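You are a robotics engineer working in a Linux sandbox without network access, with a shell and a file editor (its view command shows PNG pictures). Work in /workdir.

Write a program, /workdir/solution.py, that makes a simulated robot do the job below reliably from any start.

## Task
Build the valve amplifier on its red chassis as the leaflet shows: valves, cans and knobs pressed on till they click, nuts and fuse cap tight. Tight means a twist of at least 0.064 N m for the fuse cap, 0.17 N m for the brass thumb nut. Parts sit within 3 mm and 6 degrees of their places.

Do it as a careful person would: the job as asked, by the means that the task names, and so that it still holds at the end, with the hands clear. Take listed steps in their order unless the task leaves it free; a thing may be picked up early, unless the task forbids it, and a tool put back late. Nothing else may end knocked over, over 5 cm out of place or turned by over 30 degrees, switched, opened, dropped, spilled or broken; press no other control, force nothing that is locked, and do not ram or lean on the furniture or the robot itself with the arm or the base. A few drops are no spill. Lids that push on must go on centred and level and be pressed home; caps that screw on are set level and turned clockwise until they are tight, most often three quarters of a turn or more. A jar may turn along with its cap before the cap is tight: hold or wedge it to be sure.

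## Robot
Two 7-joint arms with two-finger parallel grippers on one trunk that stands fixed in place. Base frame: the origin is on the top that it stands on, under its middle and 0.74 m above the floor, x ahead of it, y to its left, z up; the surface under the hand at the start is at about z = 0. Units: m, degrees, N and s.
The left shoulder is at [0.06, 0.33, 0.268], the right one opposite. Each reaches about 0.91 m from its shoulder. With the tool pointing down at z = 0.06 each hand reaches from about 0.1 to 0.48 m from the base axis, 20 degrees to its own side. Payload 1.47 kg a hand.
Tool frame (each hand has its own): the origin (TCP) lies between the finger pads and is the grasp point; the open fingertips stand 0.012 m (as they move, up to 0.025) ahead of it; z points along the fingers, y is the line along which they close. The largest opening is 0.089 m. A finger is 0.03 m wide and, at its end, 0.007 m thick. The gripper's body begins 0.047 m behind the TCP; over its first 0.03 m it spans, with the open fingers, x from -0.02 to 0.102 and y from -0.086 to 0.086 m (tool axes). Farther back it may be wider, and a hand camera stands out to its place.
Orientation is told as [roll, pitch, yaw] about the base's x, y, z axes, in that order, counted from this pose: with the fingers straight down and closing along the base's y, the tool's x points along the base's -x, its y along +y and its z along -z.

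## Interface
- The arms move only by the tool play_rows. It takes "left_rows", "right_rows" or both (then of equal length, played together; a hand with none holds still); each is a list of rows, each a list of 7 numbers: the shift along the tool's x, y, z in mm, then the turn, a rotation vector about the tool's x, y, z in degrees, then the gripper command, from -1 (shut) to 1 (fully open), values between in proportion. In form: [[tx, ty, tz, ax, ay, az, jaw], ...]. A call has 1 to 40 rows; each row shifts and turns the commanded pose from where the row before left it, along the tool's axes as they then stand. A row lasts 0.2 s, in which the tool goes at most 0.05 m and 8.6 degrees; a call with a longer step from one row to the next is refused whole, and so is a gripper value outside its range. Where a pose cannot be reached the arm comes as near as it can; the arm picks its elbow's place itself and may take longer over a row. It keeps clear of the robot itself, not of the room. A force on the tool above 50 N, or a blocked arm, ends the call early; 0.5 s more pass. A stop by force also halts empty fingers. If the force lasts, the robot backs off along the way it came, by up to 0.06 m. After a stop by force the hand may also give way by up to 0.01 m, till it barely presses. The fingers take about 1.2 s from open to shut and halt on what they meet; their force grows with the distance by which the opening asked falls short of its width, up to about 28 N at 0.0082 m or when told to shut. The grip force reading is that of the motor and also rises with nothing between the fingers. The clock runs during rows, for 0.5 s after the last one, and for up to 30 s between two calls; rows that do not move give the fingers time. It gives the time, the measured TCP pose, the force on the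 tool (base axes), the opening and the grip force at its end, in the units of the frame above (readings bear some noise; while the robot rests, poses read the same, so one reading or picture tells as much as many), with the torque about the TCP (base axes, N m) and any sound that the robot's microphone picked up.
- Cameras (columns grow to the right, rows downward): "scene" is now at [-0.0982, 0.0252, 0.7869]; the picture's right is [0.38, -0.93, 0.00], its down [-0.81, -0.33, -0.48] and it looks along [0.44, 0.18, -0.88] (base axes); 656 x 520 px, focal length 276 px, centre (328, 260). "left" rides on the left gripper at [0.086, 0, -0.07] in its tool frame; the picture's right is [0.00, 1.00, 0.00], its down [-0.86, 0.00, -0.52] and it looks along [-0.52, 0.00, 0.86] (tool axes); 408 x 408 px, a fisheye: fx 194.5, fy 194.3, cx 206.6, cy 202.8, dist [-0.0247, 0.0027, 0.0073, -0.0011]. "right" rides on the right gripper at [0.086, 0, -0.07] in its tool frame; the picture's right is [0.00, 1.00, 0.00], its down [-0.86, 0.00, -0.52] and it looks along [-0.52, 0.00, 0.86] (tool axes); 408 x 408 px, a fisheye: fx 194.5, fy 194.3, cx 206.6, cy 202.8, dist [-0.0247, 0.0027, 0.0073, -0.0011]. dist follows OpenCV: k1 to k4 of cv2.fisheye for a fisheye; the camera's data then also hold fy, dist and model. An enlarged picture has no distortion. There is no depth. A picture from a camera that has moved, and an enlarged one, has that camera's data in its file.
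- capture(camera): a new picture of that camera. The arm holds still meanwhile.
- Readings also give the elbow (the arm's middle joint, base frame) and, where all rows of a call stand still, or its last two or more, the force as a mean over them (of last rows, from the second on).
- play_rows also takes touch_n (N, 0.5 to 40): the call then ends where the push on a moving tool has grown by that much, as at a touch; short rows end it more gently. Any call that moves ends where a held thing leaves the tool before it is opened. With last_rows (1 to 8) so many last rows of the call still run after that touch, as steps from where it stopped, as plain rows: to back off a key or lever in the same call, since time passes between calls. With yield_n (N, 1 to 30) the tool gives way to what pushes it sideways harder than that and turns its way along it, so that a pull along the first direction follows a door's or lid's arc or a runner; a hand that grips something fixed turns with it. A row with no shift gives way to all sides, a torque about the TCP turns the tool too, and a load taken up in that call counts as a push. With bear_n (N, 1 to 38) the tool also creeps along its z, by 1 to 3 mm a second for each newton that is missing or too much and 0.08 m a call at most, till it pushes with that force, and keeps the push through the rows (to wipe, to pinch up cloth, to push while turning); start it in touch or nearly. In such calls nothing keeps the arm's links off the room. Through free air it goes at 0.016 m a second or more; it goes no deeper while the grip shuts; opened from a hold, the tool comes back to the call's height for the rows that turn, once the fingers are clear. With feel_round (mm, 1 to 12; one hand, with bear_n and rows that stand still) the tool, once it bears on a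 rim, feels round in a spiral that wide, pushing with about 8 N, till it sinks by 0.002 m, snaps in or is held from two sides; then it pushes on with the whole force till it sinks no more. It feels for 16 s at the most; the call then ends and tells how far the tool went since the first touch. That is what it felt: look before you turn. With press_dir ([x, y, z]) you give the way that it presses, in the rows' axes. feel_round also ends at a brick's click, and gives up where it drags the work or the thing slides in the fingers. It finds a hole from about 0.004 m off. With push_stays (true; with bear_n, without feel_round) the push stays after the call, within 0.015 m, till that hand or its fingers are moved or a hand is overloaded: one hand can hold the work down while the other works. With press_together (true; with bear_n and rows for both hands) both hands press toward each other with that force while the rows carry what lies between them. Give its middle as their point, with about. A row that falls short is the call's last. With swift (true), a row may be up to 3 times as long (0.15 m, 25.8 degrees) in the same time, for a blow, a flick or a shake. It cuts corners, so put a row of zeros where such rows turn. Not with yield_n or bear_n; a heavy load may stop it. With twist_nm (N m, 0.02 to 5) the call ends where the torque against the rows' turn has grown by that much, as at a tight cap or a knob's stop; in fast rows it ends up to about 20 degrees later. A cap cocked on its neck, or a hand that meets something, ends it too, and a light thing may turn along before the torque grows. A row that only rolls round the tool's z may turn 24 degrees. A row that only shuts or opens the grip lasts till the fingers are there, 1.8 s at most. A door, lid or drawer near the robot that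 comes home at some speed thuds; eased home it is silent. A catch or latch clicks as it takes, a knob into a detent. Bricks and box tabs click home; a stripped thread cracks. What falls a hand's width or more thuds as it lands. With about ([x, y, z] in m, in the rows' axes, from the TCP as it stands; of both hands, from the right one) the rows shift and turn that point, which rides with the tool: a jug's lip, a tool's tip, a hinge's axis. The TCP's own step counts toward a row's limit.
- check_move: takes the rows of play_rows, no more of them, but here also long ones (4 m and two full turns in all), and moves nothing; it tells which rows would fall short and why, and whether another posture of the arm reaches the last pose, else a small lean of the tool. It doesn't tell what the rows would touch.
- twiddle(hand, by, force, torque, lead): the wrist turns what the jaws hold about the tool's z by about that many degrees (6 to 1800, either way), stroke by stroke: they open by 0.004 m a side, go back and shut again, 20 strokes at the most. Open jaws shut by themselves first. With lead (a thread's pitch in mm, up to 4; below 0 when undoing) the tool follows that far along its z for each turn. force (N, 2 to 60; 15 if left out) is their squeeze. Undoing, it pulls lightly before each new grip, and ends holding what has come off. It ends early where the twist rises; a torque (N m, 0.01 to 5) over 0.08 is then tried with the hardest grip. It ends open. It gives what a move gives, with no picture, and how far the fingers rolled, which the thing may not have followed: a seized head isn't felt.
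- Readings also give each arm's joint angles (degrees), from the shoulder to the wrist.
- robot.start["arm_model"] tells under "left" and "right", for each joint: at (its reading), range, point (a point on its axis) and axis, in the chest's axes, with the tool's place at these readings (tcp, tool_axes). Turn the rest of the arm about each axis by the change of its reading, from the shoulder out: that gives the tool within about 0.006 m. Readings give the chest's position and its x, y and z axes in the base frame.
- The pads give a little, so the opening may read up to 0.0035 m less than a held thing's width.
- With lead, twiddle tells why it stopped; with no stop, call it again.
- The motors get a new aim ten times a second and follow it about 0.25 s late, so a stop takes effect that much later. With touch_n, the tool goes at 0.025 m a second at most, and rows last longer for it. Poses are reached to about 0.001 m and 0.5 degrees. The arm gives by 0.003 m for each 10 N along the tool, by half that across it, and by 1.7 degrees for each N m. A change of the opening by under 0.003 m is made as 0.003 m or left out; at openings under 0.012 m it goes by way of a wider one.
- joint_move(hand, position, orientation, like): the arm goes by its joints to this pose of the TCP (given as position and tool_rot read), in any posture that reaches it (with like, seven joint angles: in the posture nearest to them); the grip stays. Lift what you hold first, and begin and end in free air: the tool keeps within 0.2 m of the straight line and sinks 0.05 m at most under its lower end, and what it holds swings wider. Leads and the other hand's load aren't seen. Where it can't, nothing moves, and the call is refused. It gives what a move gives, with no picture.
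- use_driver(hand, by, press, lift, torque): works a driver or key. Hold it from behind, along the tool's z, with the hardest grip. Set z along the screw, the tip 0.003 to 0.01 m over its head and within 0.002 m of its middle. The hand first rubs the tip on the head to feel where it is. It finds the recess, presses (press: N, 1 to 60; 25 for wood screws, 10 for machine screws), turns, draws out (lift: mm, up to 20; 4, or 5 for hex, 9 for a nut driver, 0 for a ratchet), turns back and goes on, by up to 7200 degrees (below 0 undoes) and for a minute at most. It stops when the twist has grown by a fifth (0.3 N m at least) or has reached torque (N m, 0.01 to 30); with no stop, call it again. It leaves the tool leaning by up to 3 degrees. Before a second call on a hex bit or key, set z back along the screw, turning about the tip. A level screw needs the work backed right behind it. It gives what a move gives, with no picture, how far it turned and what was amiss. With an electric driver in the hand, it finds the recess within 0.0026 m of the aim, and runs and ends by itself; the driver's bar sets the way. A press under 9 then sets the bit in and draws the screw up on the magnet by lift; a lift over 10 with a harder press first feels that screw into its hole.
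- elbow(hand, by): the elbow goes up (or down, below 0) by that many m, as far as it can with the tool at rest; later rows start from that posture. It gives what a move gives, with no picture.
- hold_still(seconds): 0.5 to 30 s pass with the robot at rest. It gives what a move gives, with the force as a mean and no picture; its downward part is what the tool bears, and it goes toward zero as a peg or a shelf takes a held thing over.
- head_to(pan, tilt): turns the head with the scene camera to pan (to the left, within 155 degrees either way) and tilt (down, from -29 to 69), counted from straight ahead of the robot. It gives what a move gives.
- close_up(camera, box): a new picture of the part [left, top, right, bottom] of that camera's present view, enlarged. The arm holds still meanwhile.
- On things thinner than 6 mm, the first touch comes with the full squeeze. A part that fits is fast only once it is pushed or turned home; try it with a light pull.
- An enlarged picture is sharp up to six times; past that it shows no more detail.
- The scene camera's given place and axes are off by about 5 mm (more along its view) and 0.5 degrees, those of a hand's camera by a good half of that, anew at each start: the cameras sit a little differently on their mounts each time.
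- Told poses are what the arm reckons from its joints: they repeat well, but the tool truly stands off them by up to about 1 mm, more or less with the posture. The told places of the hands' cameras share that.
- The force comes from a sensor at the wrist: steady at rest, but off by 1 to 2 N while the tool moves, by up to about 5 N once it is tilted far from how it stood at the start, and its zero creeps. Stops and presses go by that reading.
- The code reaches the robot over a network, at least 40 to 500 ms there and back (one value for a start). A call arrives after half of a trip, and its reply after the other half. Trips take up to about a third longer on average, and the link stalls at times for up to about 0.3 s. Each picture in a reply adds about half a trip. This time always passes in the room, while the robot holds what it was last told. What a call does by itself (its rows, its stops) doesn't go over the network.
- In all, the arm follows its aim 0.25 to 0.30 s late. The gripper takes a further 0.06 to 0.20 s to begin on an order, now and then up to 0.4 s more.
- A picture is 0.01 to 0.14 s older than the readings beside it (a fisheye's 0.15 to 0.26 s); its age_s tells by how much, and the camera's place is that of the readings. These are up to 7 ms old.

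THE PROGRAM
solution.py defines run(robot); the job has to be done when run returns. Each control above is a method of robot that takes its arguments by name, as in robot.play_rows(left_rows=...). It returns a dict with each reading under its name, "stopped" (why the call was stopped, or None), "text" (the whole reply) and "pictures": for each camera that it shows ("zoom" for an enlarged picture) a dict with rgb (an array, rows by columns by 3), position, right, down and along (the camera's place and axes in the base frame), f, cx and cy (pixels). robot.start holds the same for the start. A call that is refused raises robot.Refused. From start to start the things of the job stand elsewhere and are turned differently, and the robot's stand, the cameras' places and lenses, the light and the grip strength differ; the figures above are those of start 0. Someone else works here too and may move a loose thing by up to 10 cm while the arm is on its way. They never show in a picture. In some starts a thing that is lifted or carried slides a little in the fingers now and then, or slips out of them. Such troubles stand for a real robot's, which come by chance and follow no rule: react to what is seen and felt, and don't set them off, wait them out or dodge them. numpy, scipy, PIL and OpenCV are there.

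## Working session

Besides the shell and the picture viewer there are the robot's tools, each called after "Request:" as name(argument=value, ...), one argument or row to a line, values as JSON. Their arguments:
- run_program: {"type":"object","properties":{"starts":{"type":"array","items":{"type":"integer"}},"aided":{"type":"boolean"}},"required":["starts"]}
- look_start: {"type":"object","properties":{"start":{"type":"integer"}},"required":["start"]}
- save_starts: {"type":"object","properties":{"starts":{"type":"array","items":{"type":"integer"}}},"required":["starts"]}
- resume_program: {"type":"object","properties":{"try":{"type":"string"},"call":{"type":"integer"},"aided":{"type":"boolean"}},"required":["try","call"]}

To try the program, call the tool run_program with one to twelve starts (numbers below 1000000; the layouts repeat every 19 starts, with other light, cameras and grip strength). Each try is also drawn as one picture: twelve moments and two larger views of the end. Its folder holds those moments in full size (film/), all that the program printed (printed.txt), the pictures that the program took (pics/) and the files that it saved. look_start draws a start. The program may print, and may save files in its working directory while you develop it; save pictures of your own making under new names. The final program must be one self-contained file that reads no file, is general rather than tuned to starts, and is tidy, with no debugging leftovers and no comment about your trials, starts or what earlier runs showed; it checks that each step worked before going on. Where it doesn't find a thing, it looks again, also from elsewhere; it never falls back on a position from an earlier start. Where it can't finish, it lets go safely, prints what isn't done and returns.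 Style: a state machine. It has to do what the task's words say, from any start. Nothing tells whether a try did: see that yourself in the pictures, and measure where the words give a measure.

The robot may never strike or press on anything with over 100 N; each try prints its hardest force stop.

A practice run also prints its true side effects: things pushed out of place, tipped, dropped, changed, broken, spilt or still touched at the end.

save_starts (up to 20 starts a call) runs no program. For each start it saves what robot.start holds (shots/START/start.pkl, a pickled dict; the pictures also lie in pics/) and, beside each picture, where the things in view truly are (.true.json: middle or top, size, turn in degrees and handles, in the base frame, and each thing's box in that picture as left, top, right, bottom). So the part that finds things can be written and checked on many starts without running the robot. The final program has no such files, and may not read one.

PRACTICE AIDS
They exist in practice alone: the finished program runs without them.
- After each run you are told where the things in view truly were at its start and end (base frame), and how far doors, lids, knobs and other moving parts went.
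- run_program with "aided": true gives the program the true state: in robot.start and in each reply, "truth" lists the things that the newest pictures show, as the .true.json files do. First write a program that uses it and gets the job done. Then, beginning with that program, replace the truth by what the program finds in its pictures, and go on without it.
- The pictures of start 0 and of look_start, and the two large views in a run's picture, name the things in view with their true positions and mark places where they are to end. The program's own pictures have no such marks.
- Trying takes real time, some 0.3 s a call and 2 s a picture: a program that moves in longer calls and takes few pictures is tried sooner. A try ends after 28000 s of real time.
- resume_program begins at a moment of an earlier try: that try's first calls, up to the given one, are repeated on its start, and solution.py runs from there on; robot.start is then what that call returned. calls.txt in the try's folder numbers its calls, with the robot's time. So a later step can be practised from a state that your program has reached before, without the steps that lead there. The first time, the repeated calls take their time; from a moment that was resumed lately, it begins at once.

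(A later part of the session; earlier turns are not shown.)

Request:
run_program(
  starts=[393,412,431,450,469,488,507,526,406,402,425,421],
  aided=true,
)

```text
start 393: the program ran to its end; ended at 273 s after 184 calls; force stops 0; side effects: none; picture: runs/045_start393/film.png
truly, at the start (base frame, m): amplifier chassis middle [0.303, 0.228, 0.077], turned 16.0 degrees; fuse middle [0.23, 0.01, 0.025], turned -90.0 degrees; valve guard middle [0.375, -0.07, 0.02], turned -90.0 degrees; small valve middle [0.223, 0.313, 0.011], turned -80.0 degrees; screening can middle [0.357, 0.609, 0.021], turned -31.0 degrees; power valve middle [0.305, 0.01, 0.053], turned -90.0 degrees; small valve middle [0.345, 0.529, 0.02], turned -65.0 degrees; screening can middle [0.414, 0.43, 0.022], turned 66.0 degrees; power valve middle [0.257, -0.143, 0.024], turned 52.0 degrees; rectifier valve middle [0.251, -0.06, 0.024], turned -119.0 degrees; cream knob middle [0.259, 0.593, 0.019], turned 26.0 degrees; cream knob middle [0.196, 0.491, 0.019], turned -40.0 degrees; cream knob middle [0.244, 0.515, 0.019], turned -173.0 degrees; fuse cap middle [0.172, -0.041, 0.011], turned 170.0 degrees; brass thumb nut middle [0.199, -0.111, 0.016], turned -32.0 degrees; brass thumb nut middle [0.202, -0.183, 0.016], turned -162.0 degrees
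truly, at the end (base frame, m): amplifier chassis middle [0.303, 0.228, 0.077], turned 16.0 degrees; fuse middle [0.23, 0.01, 0.025], turned -90.0 degrees; valve guard middle [0.375, -0.07, 0.02], turned -90.0 degrees; small valve middle [0.226, 0.201, 0.075], turned 140.0 degrees; screening can middle [0.357, 0.609, 0.021], turned -31.0 degrees; power valve middle [0.305, 0.01, 0.053], turned -90.0 degrees; small valve middle [0.27, 0.214, 0.075], turned 73.0 degrees; screening can middle [0.414, 0.43, 0.022], turned 66.0 degrees; power valve middle [0.255, -0.142, 0.025], turned 133.0 degrees; rectifier valve middle [0.289, 0.282, 0.082], turned -121.0 degrees; cream knob middle [0.259, 0.593, 0.019], turned 26.0 degrees; cream knob middle [0.196, 0.491, 0.019], turned -40.0 degrees; cream knob middle [0.244, 0.515, 0.019], turned -173.0 degrees; fuse cap middle [0.172, -0.041, 0.011], turned 170.0 degrees; brass thumb nut middle [0.199, -0.111, 0.016], turned -32.0 degrees; brass thumb nut middle [0.202, -0.183, 0.016], turned -162.0 degrees
first small valve t=219 put_down
The amplifier is built.
end t=272 calls=184 real=527 cpu=42

start 412: the program ran to its end; ended at 262 s after 181 calls; force stops 0; side effects: none; picture: runs/045_start412/film.png
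truly, at the start (base frame, m): amplifier chassis middle [0.303, 0.228, 0.077], turned 16.0 degrees; fuse middle [0.23, 0.01, 0.025], turned -90.0 degrees; valve guard middle [0.375, -0.07, 0.02], turned -90.0 degrees; small valve middle [0.223, 0.313, 0.011], turned -80.0 degrees; screening can middle [0.357, 0.609, 0.021], turned -31.0 degrees; power valve middle [0.305, 0.01, 0.053], turned -90.0 degrees; small valve middle [0.345, 0.529, 0.02], turned -65.0 degrees; screening can middle [0.414, 0.43, 0.022], turned 66.0 degrees; power valve middle [0.257, -0.143, 0.024], turned 52.0 degrees; rectifier valve middle [0.251, -0.06, 0.024], turned -119.0 degrees; cream knob middle [0.259, 0.593, 0.019], turned 26.0 degrees; cream knob middle [0.196, 0.491, 0.019], turned -40.0 degrees; cream knob middle [0.244, 0.515, 0.019], turned -173.0 degrees; fuse cap middle [0.172, -0.041, 0.011], turned 170.0 degrees; brass thumb nut middle [0.199, -0.111, 0.016], turned -32.0 degrees; brass thumb nut middle [0.202, -0.183, 0.016], turned -162.0 degrees
truly, at the end (base frame, m): amplifier chassis middle [0.303, 0.228, 0.077], turned 16.0 degrees; fuse middle [0.23, 0.01, 0.025], turned -90.0 degrees; valve guard middle [0.375, -0.07, 0.02], turned -90.0 degrees; small valve middle [0.226, 0.201, 0.075], turned 170.0 degrees; screening can middle [0.357, 0.609, 0.021], turned -31.0 degrees; power valve middle [0.305, 0.01, 0.053], turned -90.0 degrees; small valve middle [0.27, 0.214, 0.075], turned 84.0 degrees; screening can middle [0.414, 0.43, 0.022], turned 66.0 degrees; power valve middle [0.259, -0.145, 0.025], turned -30.0 degrees; rectifier valve middle [0.29, 0.282, 0.082], turned -121.0 degrees; cream knob middle [0.259, 0.593, 0.019], turned 26.0 degrees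; cream knob middle [0.196, 0.491, 0.019], turned -40.0 degrees; cream knob middle [0.244, 0.515, 0.019], turned -173.0 degrees; fuse cap middle [0.172, -0.041, 0.011], turned 170.0 degrees; brass thumb nut middle [0.199, -0.111, 0.016], turned -32.0 degrees; brass thumb nut middle [0.202, -0.183, 0.016], turned -162.0 degrees
first small valve t=208 put_down
The amplifier is built.
end t=262 calls=181 real=472 cpu=41

start 431: the program ran to its end; ended at 278 s after 181 calls; force stops 0; side effects: none; picture: runs/045_start431/film.png
truly, at the start (base frame, m): amplifier chassis middle [0.303, 0.228, 0.077], turned 16.0 degrees; fuse middle [0.23, 0.01, 0.025], turned -90.0 degrees; valve guard middle [0.375, -0.07, 0.02], turned -90.0 degrees; small valve middle [0.223, 0.313, 0.011], turned -80.0 degrees; screening can middle [0.357, 0.609, 0.021], turned -31.0 degrees; power valve middle [0.305, 0.01, 0.053], turned -90.0 degrees; small valve middle [0.345, 0.529, 0.02], turned -65.0 degrees; screening can middle [0.414, 0.43, 0.022], turned 66.0 degrees; power valve middle [0.257, -0.143, 0.024], turned 52.0 degrees; rectifier valve middle [0.251, -0.06, 0.024], turned -119.0 degrees; cream knob middle [0.259, 0.593, 0.019], turned 26.0 degrees; cream knob middle [0.196, 0.491, 0.019], turned -40.0 degrees; cream knob middle [0.244, 0.515, 0.019], turned -173.0 degrees; fuse cap middle [0.172, -0.041, 0.011], turned 170.0 degrees; brass thumb nut middle [0.199, -0.111, 0.016], turned -32.0 degrees; brass thumb nut middle [0.202, -0.183, 0.016], turned -162.0 degrees
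truly, at the end (base frame, m): amplifier chassis middle [0.303, 0.228, 0.077], turned 16.0 degrees; fuse middle [0.23, 0.01, 0.025], turned -90.0 degrees; valve guard middle [0.375, -0.07, 0.02], turned -90.0 degrees; small valve middle [0.226, 0.201, 0.075], turned -171.0 degrees; screening can middle [0.357, 0.609, 0.021], turned -31.0 degrees; power valve middle [0.305, 0.01, 0.053], turned -90.0 degrees; small valve middle [0.27, 0.214, 0.075], turned 90.0 degrees; screening can middle [0.414, 0.43, 0.022], turned 66.0 degrees; power valve middle [0.259, -0.145, 0.025], turned -30.0 degrees; rectifier valve middle [0.289, 0.282, 0.082], turned -121.0 degrees; cream knob middle [0.259, 0.593, 0.019], turned 26.0 degrees; cream knob middle [0.196, 0.491, 0.019], turned -40.0 degrees; cream knob middle [0.244, 0.515, 0.019], turned -173.0 degrees; fuse cap middle [0.172, -0.041, 0.011], turned 170.0 degrees; brass thumb nut middle [0.199, -0.111, 0.016], turned -32.0 degrees; brass thumb nut middle [0.202, -0.183, 0.016], turned -162.0 degrees
first small valve t=218 put_down
The amplifier is built.
end t=278 calls=181 real=522 cpu=42

start 450: the program ran to its end; ended at 191 s after 163 calls; force stops 0; side effects: va rectifier is still touched; picture: runs/045_start450/film.png
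truly, at the start (base frame, m): amplifier chassis middle [0.303, 0.228, 0.077], turned 16.0 degrees; fuse middle [0.23, 0.01, 0.025], turned -90.0 degrees; valve guard middle [0.375, -0.07, 0.02], turned -90.0 degrees; small valve middle [0.223, 0.313, 0.011], turned -80.0 degrees; screening can middle [0.357, 0.609, 0.021], turned -31.0 degrees; power valve middle [0.305, 0.01, 0.053], turned -90.0 degrees; small valve middle [0.345, 0.53, 0.02], turned -65.0 degrees; screening can middle [0.414, 0.43, 0.022], turned 66.0 degrees; power valve middle [0.257, -0.143, 0.024], turned 52.0 degrees; rectifier valve middle [0.251, -0.06, 0.024], turned -119.0 degrees; cream knob middle [0.259, 0.593, 0.019], turned 26.0 degrees; cream knob middle [0.196, 0.491, 0.019], turned -40.0 degrees; cream knob middle [0.244, 0.515, 0.019], turned -173.0 degrees; fuse cap middle [0.172, -0.041, 0.011], turned 170.0 degrees; brass thumb nut middle [0.199, -0.111, 0.016], turned -32.0 degrees; brass thumb nut middle [0.202, -0.183, 0.016], turned -162.0 degrees
truly, at the end (base frame, m): amplifier chassis middle [0.303, 0.228, 0.077], turned 16.0 degrees; fuse middle [0.23, 0.01, 0.025], turned -90.0 degrees; valve guard middle [0.375, -0.07, 0.02], turned -90.0 degrees; small valve middle [0.223, 0.313, 0.011], turned -80.0 degrees; screening can middle [0.357, 0.609, 0.021], turned -31.0 degrees; power valve middle [0.305, 0.01, 0.053], turned -90.0 degrees; small valve middle [0.345, 0.53, 0.02], turned -65.0 degrees; screening can middle [0.414, 0.43, 0.022], turned 66.0 degrees; power valve middle [0.259, -0.145, 0.025], turned -30.0 degrees; rectifier valve middle [0.341, -0.305, 0.027], turned 40.0 degrees; cream knob middle [0.259, 0.593, 0.019], turned 26.0 degrees;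 cream knob middle [0.196, 0.491, 0.019], turned -40.0 degrees; cream knob middle [0.244, 0.515, 0.019], turned -173.0 degrees; fuse cap middle [0.172, -0.041, 0.011], turned 170.0 degrees; brass thumb nut middle [0.199, -0.111, 0.016], turned -32.0 degrees; brass thumb nut middle [0.202, -0.183, 0.016], turned -162.0 degrees
rectifier: the second hand met something on its way to the part
rectifier: the second hand met something on its way to the part
rectifier: the second hand met something on its way to the part
rectifier: the part met something before it was down
rectifier: the part met something before it was down
rectifier: the part met something before it was down
rectifier: the part met something before it was down
rectifier: the part met something before it was down
rectifier: the part met something before it was down
rectifier: the part met something before it was down
rectifier: the part met something before it was down
rectifier: the part met something before it was down
the part met something before it was down
dev stop
end t=191 calls=163 real=389 cpu=34  Xpass_over@71 Xpass_over@83 Xpass_over@95 Xput_down@105 Xput_down@110 Xput_down@116 Xput_down@124 Xput_down@130 Xput_down@136 Xput_down@144 Xput_down@149 Xput_down@155 Xput_down@163

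start 469: the program ran to its end; ended at 322 s after 181 calls; force stops 0; side effects: none; picture: runs/045_start469/film.png
truly, at the start (base frame, m): amplifier chassis middle [0.303, 0.228, 0.077], turned 16.0 degrees; fuse middle [0.23, 0.01, 0.025], turned -90.0 degrees; valve guard middle [0.375, -0.07, 0.02], turned -90.0 degrees; small valve middle [0.223, 0.313, 0.011], turned -80.0 degrees; screening can middle [0.357, 0.609, 0.021], turned -31.0 degrees; power valve middle [0.305, 0.01, 0.053], turned -90.0 degrees; small valve middle [0.345, 0.529, 0.02], turned -65.0 degrees; screening can middle [0.414, 0.43, 0.022], turned 66.0 degrees; power valve middle [0.257, -0.143, 0.024], turned 52.0 degrees; rectifier valve middle [0.251, -0.06, 0.024], turned -119.0 degrees; cream knob middle [0.259, 0.593, 0.019], turned 26.0 degrees; cream knob middle [0.196, 0.491, 0.019], turned -40.0 degrees; cream knob middle [0.244, 0.515, 0.019], turned -173.0 degrees; fuse cap middle [0.172, -0.041, 0.011], turned 170.0 degrees; brass thumb nut middle [0.199, -0.111, 0.016], turned -32.0 degrees; brass thumb nut middle [0.202, -0.183, 0.016], turned -162.0 degrees
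truly, at the end (base frame, m): amplifier chassis middle [0.303, 0.228, 0.077], turned 16.0 degrees; valve guard middle [0.375, -0.07, 0.02], turned -90.0 degrees; small valve middle [0.226, 0.201, 0.075], turned -171.0 degrees; screening can middle [0.357, 0.609, 0.021], turned -31.0 degrees; power valve middle [0.305, 0.01, 0.053], turned -90.0 degrees; small valve middle [0.27, 0.214, 0.075], turned 77.0 degrees; screening can middle [0.414, 0.43, 0.022], turned 66.0 degrees; power valve middle [0.259, -0.145, 0.025], turned -30.0 degrees; rectifier valve middle [0.289, 0.282, 0.082], turned -119.0 degrees; cream knob middle [0.259, 0.593, 0.019], turned 26.0 degrees; cream knob middle [0.196, 0.491, 0.019], turned -40.0 degrees; cream knob middle [0.244, 0.515, 0.019], turned -173.0 degrees; fuse cap middle [0.172, -0.041, 0.011], turned 170.0 degrees; brass thumb nut middle [0.199, -0.111, 0.016], turned -32.0 degrees; brass thumb nut middle [0.202, -0.183, 0.016], turned -162.0 degrees; blue patch lead middle [0.468, 0.593, 0.011]
first small valve t=255 put_down
The amplifier is built.
end t=322 calls=181 real=526 cpu=42

start 488: the program ran to its end; ended at 259 s after 179 calls; force stops 0; side effects: none; picture: runs/045_start488/film.png
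truly, at the start (base frame, m): amplifier chassis middle [0.303, 0.228, 0.077], turned 16.0 degrees; fuse middle [0.23, 0.01, 0.025], turned -90.0 degrees; valve guard middle [0.375, -0.07, 0.02], turned -90.0 degrees; small valve middle [0.223, 0.313, 0.011], turned -80.0 degrees; screening can middle [0.357, 0.609, 0.021], turned -31.0 degrees; power valve middle [0.305, 0.01, 0.053], turned -90.0 degrees; small valve middle [0.345, 0.529, 0.02], turned -65.0 degrees; screening can middle [0.414, 0.43, 0.022], turned 66.0 degrees; power valve middle [0.257, -0.143, 0.024], turned 52.0 degrees; rectifier valve middle [0.251, -0.06, 0.024], turned -119.0 degrees; cream knob middle [0.259, 0.593, 0.019], turned 26.0 degrees; cream knob middle [0.196, 0.491, 0.019], turned -40.0 degrees; cream knob middle [0.244, 0.515, 0.019], turned -173.0 degrees; fuse cap middle [0.172, -0.041, 0.011], turned 170.0 degrees; brass thumb nut middle [0.199, -0.111, 0.016], turned -32.0 degrees; brass thumb nut middle [0.202, -0.183, 0.016], turned -162.0 degrees
truly, at the end (base frame, m): amplifier chassis middle [0.303, 0.228, 0.077], turned 16.0 degrees; fuse middle [0.23, 0.01, 0.025], turned -90.0 degrees; valve guard middle [0.375, -0.07, 0.02], turned -90.0 degrees; small valve middle [0.226, 0.201, 0.075], turned 146.0 degrees; screening can middle [0.357, 0.609, 0.021], turned -31.0 degrees; power valve middle [0.305, 0.01, 0.053], turned -90.0 degrees; small valve middle [0.27, 0.214, 0.075], turned 74.0 degrees; screening can middle [0.414, 0.43, 0.022], turned 66.0 degrees; power valve middle [0.259, -0.145, 0.025], turned -30.0 degrees; rectifier valve middle [0.288, 0.282, 0.082], turned -120.0 degrees; cream knob middle [0.259, 0.593, 0.019], turned 26.0 degrees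; cream knob middle [0.196, 0.491, 0.019], turned -40.0 degrees; cream knob middle [0.244, 0.515, 0.019], turned -173.0 degrees; fuse cap middle [0.172, -0.041, 0.011], turned 170.0 degrees; brass thumb nut middle [0.199, -0.111, 0.016], turned -32.0 degrees; brass thumb nut middle [0.202, -0.183, 0.016], turned -162.0 degrees
first small valve t=205 put_down
The amplifier is built.
end t=259 calls=179 real=507 cpu=42

start 507: the program ran to its end; ended at 252 s after 181 calls; force stops 0; side effects: none; picture: runs/045_start507/film.png
truly, at the start (base frame, m): amplifier chassis middle [0.303, 0.228, 0.077], turned 16.0 degrees; valve guard middle [0.375, -0.07, 0.02], turned -90.0 degrees; small valve middle [0.223, 0.313, 0.011], turned -80.0 degrees; screening can middle [0.357, 0.609, 0.021], turned -31.0 degrees; power valve middle [0.305, 0.01, 0.053], turned -90.0 degrees; small valve middle [0.345, 0.529, 0.02], turned -65.0 degrees; screening can middle [0.414, 0.43, 0.022], turned 66.0 degrees; power valve middle [0.257, -0.143, 0.024], turned 52.0 degrees; rectifier valve middle [0.251, -0.06, 0.024], turned -119.0 degrees; cream knob middle [0.259, 0.593, 0.019], turned 26.0 degrees; cream knob middle [0.196, 0.491, 0.019], turned -40.0 degrees; cream knob middle [0.244, 0.515, 0.019], turned -173.0 degrees; fuse cap middle [0.172, -0.041, 0.011], turned 170.0 degrees; brass thumb nut middle [0.199, -0.111, 0.016], turned -32.0 degrees; brass thumb nut middle [0.202, -0.183, 0.016], turned -162.0 degrees; large valve board middle [0.3, -0.07, 0.011], turned -90.0 degrees
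truly, at the end (base frame, m): amplifier chassis middle [0.303, 0.228, 0.077], turned 16.0 degrees; valve guard middle [0.375, -0.07, 0.02], turned -90.0 degrees; small valve middle [0.226, 0.201, 0.075], turned 158.0 degrees; screening can middle [0.357, 0.609, 0.021], turned -31.0 degrees; power valve middle [0.305, 0.01, 0.053], turned -90.0 degrees; small valve middle [0.27, 0.214, 0.075], turned 73.0 degrees; screening can middle [0.414, 0.43, 0.022], turned 66.0 degrees; power valve middle [0.259, -0.145, 0.025], turned -30.0 degrees; rectifier valve middle [0.29, 0.282, 0.082], turned -119.0 degrees; cream knob middle [0.259, 0.593, 0.019], turned 26.0 degrees; cream knob middle [0.196, 0.491, 0.019], turned -40.0 degrees; cream knob middle [0.244, 0.515, 0.019], turned -173.0 degrees; fuse cap middle [0.172, -0.041, 0.011], turned 170.0 degrees; brass thumb nut middle [0.199, -0.111, 0.016], turned -32.0 degrees; brass thumb nut middle [0.202, -0.183, 0.016], turned -162.0 degrees; blue patch lead middle [0.468, 0.593, 0.011]
first small valve t=196 put_down
The amplifier is built.
end t=252 calls=181 real=450 cpu=43

start 526: the program ran to its end; ended at 254 s after 181 calls; force stops 0; side effects: none; picture: runs/045_start526/film.png
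truly, at the start (base frame, m): amplifier chassis middle [0.303, 0.228, 0.077], turned 16.0 degrees; fuse middle [0.23, 0.01, 0.025], turned -90.0 degrees; valve guard middle [0.375, -0.07, 0.02], turned -90.0 degrees; small valve middle [0.223, 0.313, 0.011], turned -80.0 degrees; screening can middle [0.357, 0.609, 0.021], turned -31.0 degrees; power valve middle [0.305, 0.01, 0.053], turned -90.0 degrees; small valve middle [0.345, 0.529, 0.02], turned -65.0 degrees; screening can middle [0.414, 0.43, 0.022], turned 66.0 degrees; power valve middle [0.257, -0.143, 0.024], turned 52.0 degrees; rectifier valve middle [0.251, -0.06, 0.024], turned -119.0 degrees; cream knob middle [0.259, 0.593, 0.019], turned 26.0 degrees; cream knob middle [0.196, 0.491, 0.019], turned -40.0 degrees; cream knob middle [0.244, 0.515, 0.019], turned -173.0 degrees; fuse cap middle [0.172, -0.041, 0.011], turned 170.0 degrees; brass thumb nut middle [0.199, -0.111, 0.016], turned -32.0 degrees; brass thumb nut middle [0.202, -0.183, 0.016], turned -162.0 degrees
truly, at the end (base frame, m): amplifier chassis middle [0.303, 0.228, 0.077], turned 16.0 degrees; fuse middle [0.23, 0.01, 0.025], turned -90.0 degrees; valve guard middle [0.375, -0.07, 0.02], turned -90.0 degrees; small valve middle [0.226, 0.201, 0.075], turned 147.0 degrees; screening can middle [0.357, 0.609, 0.021], turned -31.0 degrees; power valve middle [0.305, 0.01, 0.053], turned -90.0 degrees; small valve middle [0.27, 0.214, 0.075], turned 83.0 degrees; screening can middle [0.414, 0.43, 0.022], turned 66.0 degrees; power valve middle [0.259, -0.145, 0.025], turned -30.0 degrees; rectifier valve middle [0.288, 0.282, 0.082], turned -109.0 degrees; cream knob middle [0.259, 0.593, 0.019], turned 26.0 degrees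; cream knob middle [0.196, 0.491, 0.019], turned -40.0 degrees; cream knob middle [0.244, 0.515, 0.019], turned -173.0 degrees; fuse cap middle [0.172, -0.041, 0.011], turned 170.0 degrees; brass thumb nut middle [0.199, -0.111, 0.016], turned -32.0 degrees; brass thumb nut middle [0.202, -0.183, 0.016], turned -162.0 degrees
first small valve t=200 put_down
The amplifier is built.
end t=254 calls=181 real=487 cpu=42

start 406: the program ran to its end; ended at 280 s after 181 calls; force stops 0; side effects: none; picture: runs/045_start406/film.png
truly, at the start (base frame, m): amplifier chassis middle [0.306, 0.222, 0.077], turned 5.0 degrees; fuse middle [0.237, 0.011, 0.025], turned -91.0 degrees; valve guard middle [0.381, -0.07, 0.02], turned -91.0 degrees; small valve middle [0.269, 0.432, 0.019], turned 162.0 degrees; screening can middle [0.301, 0.588, 0.023], turned 137.0 degrees; power valve middle [0.255, -0.172, 0.024], turned 10.0 degrees; small valve middle [0.383, 0.343, 0.011], turned 141.0 degrees; screening can middle [0.393, 0.593, 0.023], turned 124.0 degrees; power valve middle [0.329, -0.042, 0.024], turned 38.0 degrees; rectifier valve middle [0.271, -0.106, 0.024], turned -122.0 degrees; cream knob middle [0.138, 0.45, 0.01], turned -123.0 degrees; cream knob middle [0.356, 0.463, 0.019], turned -89.0 degrees; cream knob middle [0.394, 0.526, 0.019], turned 63.0 degrees; fuse cap middle [0.219, -0.075, 0.021], turned -34.0 degrees; brass thumb nut middle [0.318, -0.198, 0.016], turned 135.0 degrees; brass thumb nut middle [0.322, 0.076, 0.011], turned 174.0 degrees
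truly, at the end (base frame, m): amplifier chassis middle [0.306, 0.222, 0.077], turned 5.0 degrees; fuse middle [0.237, 0.011, 0.025], turned -91.0 degrees; valve guard middle [0.381, -0.07, 0.02], turned -91.0 degrees; small valve middle [0.271, 0.214, 0.075], turned 59.0 degrees; screening can middle [0.301, 0.588, 0.023], turned 137.0 degrees; power valve middle [0.255, -0.17, 0.025], turned 91.0 degrees; small valve middle [0.225, 0.21, 0.075], turned -136.0 degrees; screening can middle [0.393, 0.593, 0.023], turned 124.0 degrees; power valve middle [0.329, -0.042, 0.024], turned 38.0 degrees; rectifier valve middle [0.302, 0.277, 0.082], turned -130.0 degrees; cream knob middle [0.138, 0.45, 0.01], turned -123.0 degrees; cream knob middle [0.356, 0.463, 0.019], turned -89.0 degrees; cream knob middle [0.394, 0.526, 0.019], turned 63.0 degrees; fuse cap middle [0.223, -0.077, 0.02], turned -27.0 degrees; brass thumb nut middle [0.318, -0.198, 0.016], turned 135.0 degrees; brass thumb nut middle [0.322, 0.076, 0.011], turned 174.0 degrees
first small valve t=216 put_down
The amplifier is built.
end t=280 calls=181 real=494 cpu=41

start 402: the program ran to its end; ended at 235 s after 157 calls; force stops 0; side effects: none; picture: runs/045_start402/film.png
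truly, at the start (base frame, m): amplifier chassis middle [0.275, 0.225, 0.077], turned -90.0 degrees; fuse middle [0.23, 0.01, 0.025], turned -90.0 degrees; valve guard middle [0.375, -0.07, 0.02], turned -90.0 degrees; small valve middle [0.328, 0.406, 0.02], turned -43.0 degrees; screening can middle [0.419, 0.437, 0.023], turned -12.0 degrees; power valve middle [0.305, 0.01, 0.053], turned -90.0 degrees; small valve middle [0.352, 0.529, 0.02], turned 172.0 degrees; screening can middle [0.385, 0.357, 0.014], turned 38.0 degrees; power valve middle [0.26, -0.216, 0.021], turned -109.0 degrees; rectifier valve middle [0.314, -0.212, 0.02], turned -111.0 degrees; cream knob middle [0.27, 0.5, 0.019], turned -177.0 degrees; cream knob middle [0.272, 0.43, 0.019], turned 144.0 degrees; cream knob middle [0.249, 0.557, 0.019], turned 139.0 degrees; fuse cap middle [0.21, -0.185, 0.021], turned -84.0 degrees; brass thumb nut middle [0.273, -0.117, 0.016], turned 144.0 degrees; brass thumb nut middle [0.181, -0.118, 0.009], turned -114.0 degrees
truly, at the end (base frame, m): amplifier chassis middle [0.275, 0.225, 0.077], turned -90.0 degrees; fuse middle [0.23, 0.01, 0.025], turned -90.0 degrees; valve guard middle [0.375, -0.07, 0.02], turned -90.0 degrees; small valve middle [0.27, 0.26, 0.076], turned -112.0 degrees; screening can middle [0.419, 0.437, 0.023], turned -12.0 degrees; power valve middle [0.305, 0.01, 0.053], turned -90.0 degrees; small valve middle [0.27, 0.307, 0.075], turned 30.0 degrees; screening can middle [0.385, 0.357, 0.014], turned 38.0 degrees; power valve middle [0.26, -0.216, 0.021], turned -109.0 degrees; rectifier valve middle [0.332, 0.225, 0.082], turned 154.0 degrees; cream knob middle [0.27, 0.5, 0.019], turned -177.0 degrees; cream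 knob middle [0.272, 0.43, 0.019], turned 144.0 degrees; cream knob middle [0.249, 0.557, 0.019], turned 139.0 degrees; fuse cap middle [0.21, -0.185, 0.021], turned -84.0 degrees; brass thumb nut middle [0.273, -0.117, 0.016], turned 144.0 degrees; brass thumb nut middle [0.181, -0.118, 0.009], turned -114.0 degrees
The amplifier is built.
end t=235 calls=157 real=439 cpu=38

start 425: the program ran to its end; ended at 266 s after 184 calls; force stops 0; side effects: none; picture: runs/045_start425/film.png
truly, at the start (base frame, m): amplifier chassis middle [0.306, 0.222, 0.077], turned 5.0 degrees; fuse middle [0.237, 0.011, 0.025], turned -91.0 degrees; valve guard middle [0.381, -0.07, 0.02], turned -91.0 degrees; small valve middle [0.27, 0.432, 0.019], turned 162.0 degrees; screening can middle [0.301, 0.588, 0.023], turned 137.0 degrees; power valve middle [0.255, -0.172, 0.024], turned 10.0 degrees; small valve middle [0.383, 0.343, 0.011], turned 141.0 degrees; screening can middle [0.393, 0.593, 0.023], turned 124.0 degrees; power valve middle [0.329, -0.042, 0.024], turned 38.0 degrees; rectifier valve middle [0.271, -0.106, 0.024], turned -122.0 degrees; cream knob middle [0.139, 0.45, 0.01], turned -123.0 degrees; cream knob middle [0.357, 0.463, 0.019], turned -89.0 degrees; cream knob middle [0.394, 0.526, 0.019], turned 63.0 degrees; fuse cap middle [0.219, -0.075, 0.021], turned -34.0 degrees; brass thumb nut middle [0.318, -0.199, 0.016], turned 135.0 degrees; brass thumb nut middle [0.322, 0.075, 0.011], turned 174.0 degrees
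truly, at the end (base frame, m): amplifier chassis middle [0.306, 0.222, 0.077], turned 5.0 degrees; fuse middle [0.237, 0.011, 0.025], turned -91.0 degrees; valve guard middle [0.381, -0.07, 0.02], turned -91.0 degrees; small valve middle [0.271, 0.214, 0.075], turned 58.0 degrees; screening can middle [0.301, 0.588, 0.023], turned 137.0 degrees; power valve middle [0.255, -0.17, 0.025], turned 91.0 degrees; small valve middle [0.225, 0.21, 0.075], turned -156.0 degrees; screening can middle [0.393, 0.593, 0.023], turned 124.0 degrees; power valve middle [0.329, -0.042, 0.024], turned 38.0 degrees; rectifier valve middle [0.302, 0.278, 0.082], turned -129.0 degrees; cream knob middle [0.139, 0.45, 0.01], turned -123.0 degrees; cream knob middle [0.357, 0.463, 0.019], turned -89.0 degrees; cream knob middle [0.394, 0.526, 0.019], turned 63.0 degrees; fuse cap middle [0.223, -0.078, 0.02], turned -27.0 degrees; brass thumb nut middle [0.318, -0.199, 0.016], turned 135.0 degrees; brass thumb nut middle [0.322, 0.075, 0.011], turned 174.0 degrees
first small valve t=203 put_down
The amplifier is built.
end t=266 calls=184 real=510 cpu=41

start 421: the program ran to its end; ended at 216 s after 156 calls; force stops 0; side effects: none; picture: runs/045_start421/film.png
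truly, at the start (base frame, m): amplifier chassis middle [0.275, 0.225, 0.077], turned -90.0 degrees; fuse middle [0.23, 0.01, 0.025], turned -90.0 degrees; valve guard middle [0.375, -0.07, 0.02], turned -90.0 degrees; small valve middle [0.328, 0.406, 0.02], turned -43.0 degrees; screening can middle [0.419, 0.437, 0.023], turned -12.0 degrees; power valve middle [0.305, 0.01, 0.053], turned -90.0 degrees; small valve middle [0.352, 0.529, 0.02], turned 172.0 degrees; screening can middle [0.385, 0.357, 0.014], turned 38.0 degrees; power valve middle [0.26, -0.216, 0.021], turned -109.0 degrees; rectifier valve middle [0.314, -0.212, 0.02], turned -111.0 degrees; cream knob middle [0.27, 0.5, 0.019], turned -177.0 degrees; cream knob middle [0.272, 0.43, 0.019], turned 144.0 degrees; cream knob middle [0.249, 0.557, 0.019], turned 139.0 degrees; fuse cap middle [0.21, -0.185, 0.021], turned -84.0 degrees; brass thumb nut middle [0.273, -0.117, 0.016], turned 144.0 degrees; brass thumb nut middle [0.181, -0.118, 0.009], turned -114.0 degrees
truly, at the end (base frame, m): amplifier chassis middle [0.275, 0.225, 0.077], turned -90.0 degrees; fuse middle [0.23, 0.01, 0.025], turned -90.0 degrees; valve guard middle [0.375, -0.07, 0.02], turned -90.0 degrees; small valve middle [0.27, 0.26, 0.075], turned -117.0 degrees; screening can middle [0.419, 0.437, 0.023], turned -12.0 degrees; power valve middle [0.305, 0.01, 0.053], turned -90.0 degrees; small valve middle [0.27, 0.307, 0.075], turned 32.0 degrees; screening can middle [0.385, 0.357, 0.014], turned 38.0 degrees; power valve middle [0.26, -0.216, 0.021], turned -109.0 degrees; rectifier valve middle [0.331, 0.225, 0.082], turned 153.0 degrees; cream knob middle [0.27, 0.5, 0.019], turned -177.0 degrees; cream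 knob middle [0.272, 0.43, 0.019], turned 144.0 degrees; cream knob middle [0.249, 0.557, 0.019], turned 139.0 degrees; fuse cap middle [0.21, -0.185, 0.021], turned -84.0 degrees; brass thumb nut middle [0.273, -0.117, 0.016], turned 144.0 degrees; brass thumb nut middle [0.181, -0.118, 0.009], turned -114.0 degrees
The amplifier is built.
end t=216 calls=156 real=425 cpu=38
```

```bash
cd /workdir/runs; . ../dev/f.sh; cat ../dev/f.sh; f 045_start450 38 118 230
```

```text
f () 
{ 
    awk -v a=$2 -v b=$3 '{n=$1; gsub(/[\[\]]/,"",n); if (n+0>=a && n+0<=b) print}' $1/log.txt | grep -v "cpu " | sed 's/play_rows //; s/press_dir=\[[^]]*\]//; s/stopped in row \([0-9]*\) ([a-z]* hand):/STOP\1/; s/_rows//g' | cut -c1-${4:-230}
}
38 47.8 left=7 swift=True  L [247.2,103.8,223.8] [0.1,0.0,-117.6] F[0.2,-0.1,-0.1] T[0.0,0.04,-0.01] w88.8/0.1 q[-31,-78,53,144,52,101,60]
39 47.8 close_up camera=left 
   [39] CHASSIS 304.4 227.6 15.71 ([0.303, 0.228, 0.077], 16.0) [('left', array([-2.2, -4.2,  5.9, -0. ,  0. ,  0.1])), ('right', array([ 1.5, -0.3,  1.1,  0. , -0.1,  0. ]))]
40 47.8 check_move left=8  every row is in reach
41 50.8 left=8 swift=True  L [256.8,500.2,352.8] [-0.2,0.1,-0.3] F[0.0,-0.2,0.1] T[0.03,0.0,0.01] w88.8/0.1 q[-96,-54,30,130,24,99,107]
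42 50.8 close_up camera=left 
43 50.8 close_up camera=left 
44 50.8 close_up camera=left 
45 50.8 close_up camera=left 
46 50.8 check_move left=10  every row is in reach
47 54.3 left=10 swift=True  L [325.6,499.1,352.4] [-0.1,-0.1,179.9] F[-0.1,0.1,0.2] T[-0.01,0.0,0.0] w88.8/0.1 q[-46,-32,10,125,5,86,-38]
48 54.3 close_up camera=left 
49 54.3 close_up camera=left 
50 54.3 close_up camera=left 
51 54.3 close_up camera=left 
   [51] SURVEY [('valve guard', [376, -71, 19], 2.32), ('fuse cap', [173, -42, 11], 1.99), ('thumb nut', [200, -113, 16], 2.02), ('thumb nut', [203, -185, 15], 2.02), ('knob', [245, 515, 19], 1.78), ('power valve', [258, -145, 24]
   [51] == CHOOSE rectifier
   [51] == INSPECT rectifier
52 54.3 check_move left=4  every row is in reach
53 66.4 left=4 swift=True  L [378.5,648.8,279.7] [-0.1,0.1,-135.1] F[0.0,0.2,0.1] T[-0.03,0.0,0.0] w88.8/0.0 q[-56,-6,11,114,1,71,-1]
54 66.4 check_move right=9  every row is in reach
55 69.0 right=9 swift=True  R [188.6,-68.7,147.4] [0.1,0.3,99.8] F[0.4,-0.1,0.1] T[0.01,0.07,0.0] w88.8/0.0 q[28,-36,36,157,25,56,124]
56 69.0 close_up camera=right 
57 69.0 check_move right=8  every row is in reach
58 71.6 right=8 swift=True  R [235.5,-25.3,149.0] [-0.2,0.1,-140.1] F[0.0,-0.2,0.0] T[0.02,0.0,-0.01] w88.8/0.1 q[44,-17,16,148,6,49,15]
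59 71.6 close_up camera=right 
   [59] INSPECT rectifier [252.3 -61.5  23.8] -> [252.3 -60.2  23.6] [-0.49, -0.87, -0.01] s1.16 err[ 1.3 -0.2 -0.4] tilt 91/92
   [59] == PICK rectifier
60 71.6 check_move right=11  every row is in reach
61 74.3 right=5 swift=True  R [260.7,-45.2,73.1] [0.1,0.4,-119.7] F[0.5,0.2,0.0] T[-0.02,0.07,0.01] w45.5/0.1 q[43,-6,12,154,2,32,-7]
62 77.2 right=11 touch_n=4  R [261.0,-44.9,43.1] [-0.3,0.6,-119.2] F[0.2,-0.4,-0.1] T[0.08,0.03,0.0] w45.5/0.0 q[42,-1,12,154,1,26,-7]
63 78.8 right=1  R [261.0,-45.0,43.0] [-0.3,0.6,-119.2] F[0.2,-0.2,0.1] T[0.03,0.04,-0.01] w29.7/28.0 q[42,-1,12,154,1,26,-7]
64 79.9 right=2  R [260.7,-45.2,93.5] [-0.3,0.7,-119.2] F[0.3,0.0,-0.5] T[0.0,0.04,0.0] w28.7/3.2 q[43,-10,12,153,4,37,-9]
   [64]  R phi-90[-33,-3]x-18
   [64] == DECIDE rectifier
   [64] == PASS_OVER rectifier
65 79.9 check_move right=14  every row is in reach
66 82.9 right=11 swift=True  R [309.9,4.0,250.1] [-0.4,-44.7,90.1] F[0.4,-0.1,-0.5] T[0.03,-0.07,0.05] w28.7/27.9 q[34,-28,8,152,62,40,88]
67 82.9 check_move left=14  every row is in reach
68 85.7 left=10 swift=True  L [310.9,102.6,324.5] [45.0,-0.2,-179.9] F[-0.2,0.1,-0.2] T[-0.01,-0.01,0.01] w50.8/0.0 q[-20,-50,23,147,62,88,-12]
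69 85.7 close_up camera=right 
   [69] HOLD phi-90[-33,-3]x-18  err[ 0.1 -9.  13.9] tilt 45/89 -> phi-90[-33,-3]x-18  err[ 0.1 -9.  13.9] tilt 45/89
70 87.0 left=2  L [310.2,78.6,297.2] [44.8,0.2,-180.0] F[-0.2,-0.1,-0.1] T[0.02,-0.01,0.01] w50.8/0.1 q[-18,-49,28,150,67,83,-12]
71 89.5 left=12 touch_n=4  L [310.9,62.6,281.7] [44.8,0.2,-179.9] F[-0.4,0.8,-0.2] T[-0.03,-0.03,0.01] w50.8/0.6 q[-17,-48,32,151,70,79,-13] STOP10 the force on the tool changed by as much as was asked
   [71] SETBACK the second hand met something on its way to the part
   [71] == RECOVER rectifier
72 90.3 right=1  R [310.0,2.5,248.5] [0.0,-44.7,89.8] F[-0.1,-0.6,-0.6] T[0.0,-0.09,0.06] w28.7/27.6 q[34,-28,7,152,62,41,88]
73 91.6 left=3  L [310.2,120.0,338.8] [44.9,0.3,-179.8] F[-0.2,0.2,-0.3] T[-0.03,-0.01,0.01] w50.8/0.0 q[-19,-49,19,146,59,90,-12]
74 91.6 close_up camera=right 
   [74] HOLD phi-90[-33,-3]x-18  err[ 0.2 -9.3 13.5] tilt 45/89 -> phi-90[-33,-3]x-18  err[ 0.2 -9.3 13.5] tilt 45/89
   [74] == DECIDE rectifier
   [74] == PASS_OVER rectifier
75 91.6 check_move left=10  every row is in reach
76 94.6 left=10 swift=True  L [379.3,646.7,278.2] [0.1,-0.4,-135.1] F[-0.2,0.1,0.2] T[-0.01,-0.03,0.0] w50.8/0.0 q[-54,-5,9,114,1,71,-1]
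77 94.6 check_move right=5  every row is in reach
78 95.8 right=2 swift=True  R [310.0,3.3,251.2] [-0.1,-44.8,89.8] F[0.2,0.0,-0.6] T[0.04,-0.09,0.03] w28.7/28.0 q[34,-28,7,152,62,41,89]
79 95.8 check_move left=14  every row is in reach
80 98.6 left=10 swift=True  L [309.9,102.6,321.7] [44.8,0.3,-179.8] F[-0.3,0.0,-0.1] T[0.01,-0.02,0.01] w50.8/0.1 q[-18,-50,22,148,62,87,-11]
81 98.6 close_up camera=right 
   [81] HOLD phi-90[-33,-3]x-18  err[ 0.1 -9.4 13.9] tilt 45/89 -> phi-90[-33,-3]x-18  err[ 0.1 -9.4 13.9] tilt 45/89
82 99.8 left=2  L [310.4,78.2,297.8] [45.1,-0.5,179.6] F[-0.2,0.3,-0.3] T[-0.04,-0.01,0.0] w50.8/0.0 q[-16,-48,27,150,66,82,-12]
83 102.4 left=12 touch_n=4  L [311.0,62.0,282.2] [45.0,-0.4,179.7] F[-0.4,0.7,-0.1] T[0.03,-0.04,0.03] w51.2/0.0 q[-15,-47,31,151,69,78,-12] STOP10 the force on the tool changed by as much as was asked
   [83] SETBACK the second hand met something on its way to the part
   [83] == RECOVER rectifier
84 103.2 right=1  R [309.8,2.2,249.4] [0.1,-44.4,89.6] F[0.3,-0.5,-0.4] T[0.02,-0.1,0.01] w28.7/28.0 q[34,-28,8,152,61,41,89]
85 104.5 left=3  L [311.0,119.5,338.9] [45.2,-0.2,179.8] F[-0.5,-0.2,-0.2] T[0.01,-0.04,0.03] w50.8/0.1 q[-17,-48,18,146,58,89,-11]
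86 104.5 close_up camera=right 
   [86] HOLD phi-90[-33,-3]x-18  err[-0.1 -9.5 14. ] tilt 46/90 -> phi-90[-33,-3]x-18  err[-0.1 -9.5 14. ] tilt 46/90
   [86] == DECIDE rectifier
   [86] == PASS_OVER rectifier
87 104.5 check_move left=10  every row is in reach
88 107.7 left=10 swift=True  L [377.2,648.2,280.1] [0.3,-0.2,-134.9] F[-0.2,0.0,0.0] T[-0.01,-0.02,0.0] w50.8/0.0 q[-53,-5,7,114,1,71,-1]
89 107.7 check_move right=5  every row is in reach
90 108.8 right=2 swift=True  R [309.8,3.8,251.3] [-0.3,-45.0,90.4] F[0.4,0.1,-0.1] T[-0.02,-0.07,0.05] w28.7/28.1 q[34,-28,7,152,62,41,88]
91 108.8 check_move left=14  every row is in reach
92 111.6 left=10 swift=True  L [309.3,102.7,319.7] [44.4,-0.2,179.9] F[-0.3,0.1,-0.2] T[-0.02,-0.03,0.01] w50.8/0.0 q[-16,-49,21,148,61,85,-11]
93 111.6 close_up camera=right 
   [93] HOLD phi-90[-33,-3]x-18  err[-0.1 -9.  14.2] tilt 45/89 -> phi-90[-33,-3]x-18  err[-0.1 -9.  14.2] tilt 45/89
94 112.9 left=2  L [309.8,77.5,298.6] [45.1,0.1,180.0] F[-0.4,0.3,-0.1] T[-0.03,-0.02,0.02] w50.8/0.1 q[-14,-48,26,150,66,80,-11]
95 115.5 left=12 touch_n=4  L [311.1,62.1,282.9] [45.0,0.2,-179.5] F[-0.1,1.0,0.0] T[0.0,-0.02,0.01] w51.2/0.1 q[-14,-48,30,152,69,77,-11] STOP10 the force on the tool changed by as much as was asked
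   [95] SETBACK the second hand met something on its way to the part
   [95] == RECOVER rectifier
96 116.4 right=1  R [310.4,2.1,250.0] [-0.1,-44.5,90.1] F[0.7,-0.1,-0.3] T[-0.01,-0.04,0.08] w28.7/28.2 q[34,-28,7,152,61,41,88]
97 117.6 left=3  L [309.9,119.3,339.5] [45.1,0.3,-179.4] F[-0.4,0.1,0.0] T[0.0,-0.05,0.02] w50.8/0.1 q[-16,-49,17,146,58,88,-10]
98 117.6 check_move left=10  every row is in reach
99 120.5 left=10 swift=True  L [378.9,647.5,278.9] [0.2,0.1,-135.1] F[-0.3,0.1,0.2] T[-0.02,-0.04,0.0] w50.8/0.0 q[-51,-6,6,115,1,71,-1]
100 120.5 check_move right=9  every row is in reach
101 123.2 right=9 swift=True  R [397.7,-453.8,278.5] [-0.1,-0.2,160.2] F[0.3,0.2,-0.3] T[-0.04,0.03,0.01] w28.7/27.6 q[11,-26,-26,131,-11,73,10]
102 123.2 close_up camera=right 
   [102] HOLD phi-90[-33,-3]x-18  err[-3.1  0.3 16.4] tilt 90/134 -> phi-90[-33,-3]x-18  err[-3.1  0.3 16.4] tilt 90/134
   [102] == DECIDE rectifier
   [102] == PUT_DOWN rectifier
103 123.2 check_move right=10  every row is in reach
104 125.7 right=7 swift=True  R [340.9,-316.9,64.1] [0.0,0.1,89.9] F[0.4,0.2,0.4] T[0.02,0.03,0.0] w28.7/28.2 q[2,-18,0,166,0,31,93]
105 126.8 right=17 touch_n=4  R [340.7,-317.1,63.9] [0.1,0.1,90.0] F[0.1,0.0,0.4] T[0.03,0.1,0.01] w28.7/27.5 q[2,-18,1,166,0,31,93] STOP2 the force on the tool changed by as much as was asked
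   [105] SETBACK the part met something before it was down
   [105] == RECOVER rectifier
106 127.6 right=1  R [340.9,-317.1,63.9] [0.0,0.1,90.0] F[0.2,0.1,0.1] T[0.0,0.07,0.0] w28.7/28.0 q[2,-18,1,166,0,31,93]
107 127.6 close_up camera=right 
   [107] HOLD phi-90[-33,-3]x-18  err[-0.1  2.6 16.7] tilt 90/134 -> phi-90[-33,-3]x-18  err[-0.1  2.6 16.7] tilt 90/134
   [107] == DECIDE rectifier
   [107] == PUT_DOWN rectifier
108 127.6 check_move right=18  every row is in reach
109 131.8 right=15 swift=True  R [340.4,-282.4,63.5] [0.1,0.1,-90.2] F[0.2,-0.1,-0.3] T[0.0,0.0,0.0] w28.7/27.6 q[38,-20,-33,165,-20,33,-66]
110 132.9 right=17 touch_n=4  R [340.9,-282.2,63.2] [0.1,0.1,-90.3] F[0.3,0.2,-0.4] T[-0.03,0.04,0.01] w28.7/27.9 q[39,-19,-33,165,-20,33,-66] STOP2 the force on the tool changed by as much as was asked
   [110] SETBACK the part met something before it was down
   [110] == RECOVER rectifier
111 133.7 right=1  R [340.9,-282.2,63.2] [0.0,0.1,-90.3] F[0.3,0.3,-0.4] T[-0.04,0.04,0.01] w28.7/28.0 q[39,-19,-33,165,-20,33,-66]
112 135.0 right=3  R [340.7,-282.5,123.8] [0.1,0.1,-90.3] F[0.6,0.3,-0.3] T[-0.03,0.07,0.0] w28.7/27.5 q[36,-32,-29,161,-20,49,-65]
113 135.0 close_up camera=right 
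   [113] HOLD phi-90[-33,-3]x-18  err[ 0.6 -3.2 15.6] tilt 90/133 -> phi-90[-33,-3]x-18  err[ 0.6 -3.2 15.6] tilt 90/133
   [113] == DECIDE rectifier
   [113] == PUT_DOWN rectifier
114 135.0 check_move right=8  every row is in reach
115 137.3 right=6 swift=True  R [327.4,-287.3,63.9] [0.0,0.1,-45.2] F[0.3,0.5,0.0] T[-0.08,0.04,0.0] w28.7/28.0 q[44,-25,-42,167,-29,36,-106]
116 138.4 right=17 touch_n=4  R [327.3,-287.6,63.2] [0.0,0.1,-44.7] F[0.6,0.4,0.1] T[-0.07,0.04,0.01] w28.7/27.9 q[44,-25,-42,167,-29,35,-106] STOP2 the force on the tool changed by as much as was asked
   [116] SETBACK the part met something before it was down
   [116] == RECOVER rectifier
117 139.2 right=1  R [327.3,-287.6,63.2] [0.0,0.1,-44.7] F[0.6,0.2,0.1] T[-0.04,0.05,0.01] w28.7/28.1 q[44,-25,-42,167,-29,35,-106]
118 140.5 right=3  R [327.2,-287.2,122.6] [-0.1,0.1,-44.7] F[0.4,0.1,-0.4] T[-0.01,0.06,0.0] w28.7/28.0 q[42,-38,-36,163,-27,52,-106]
```

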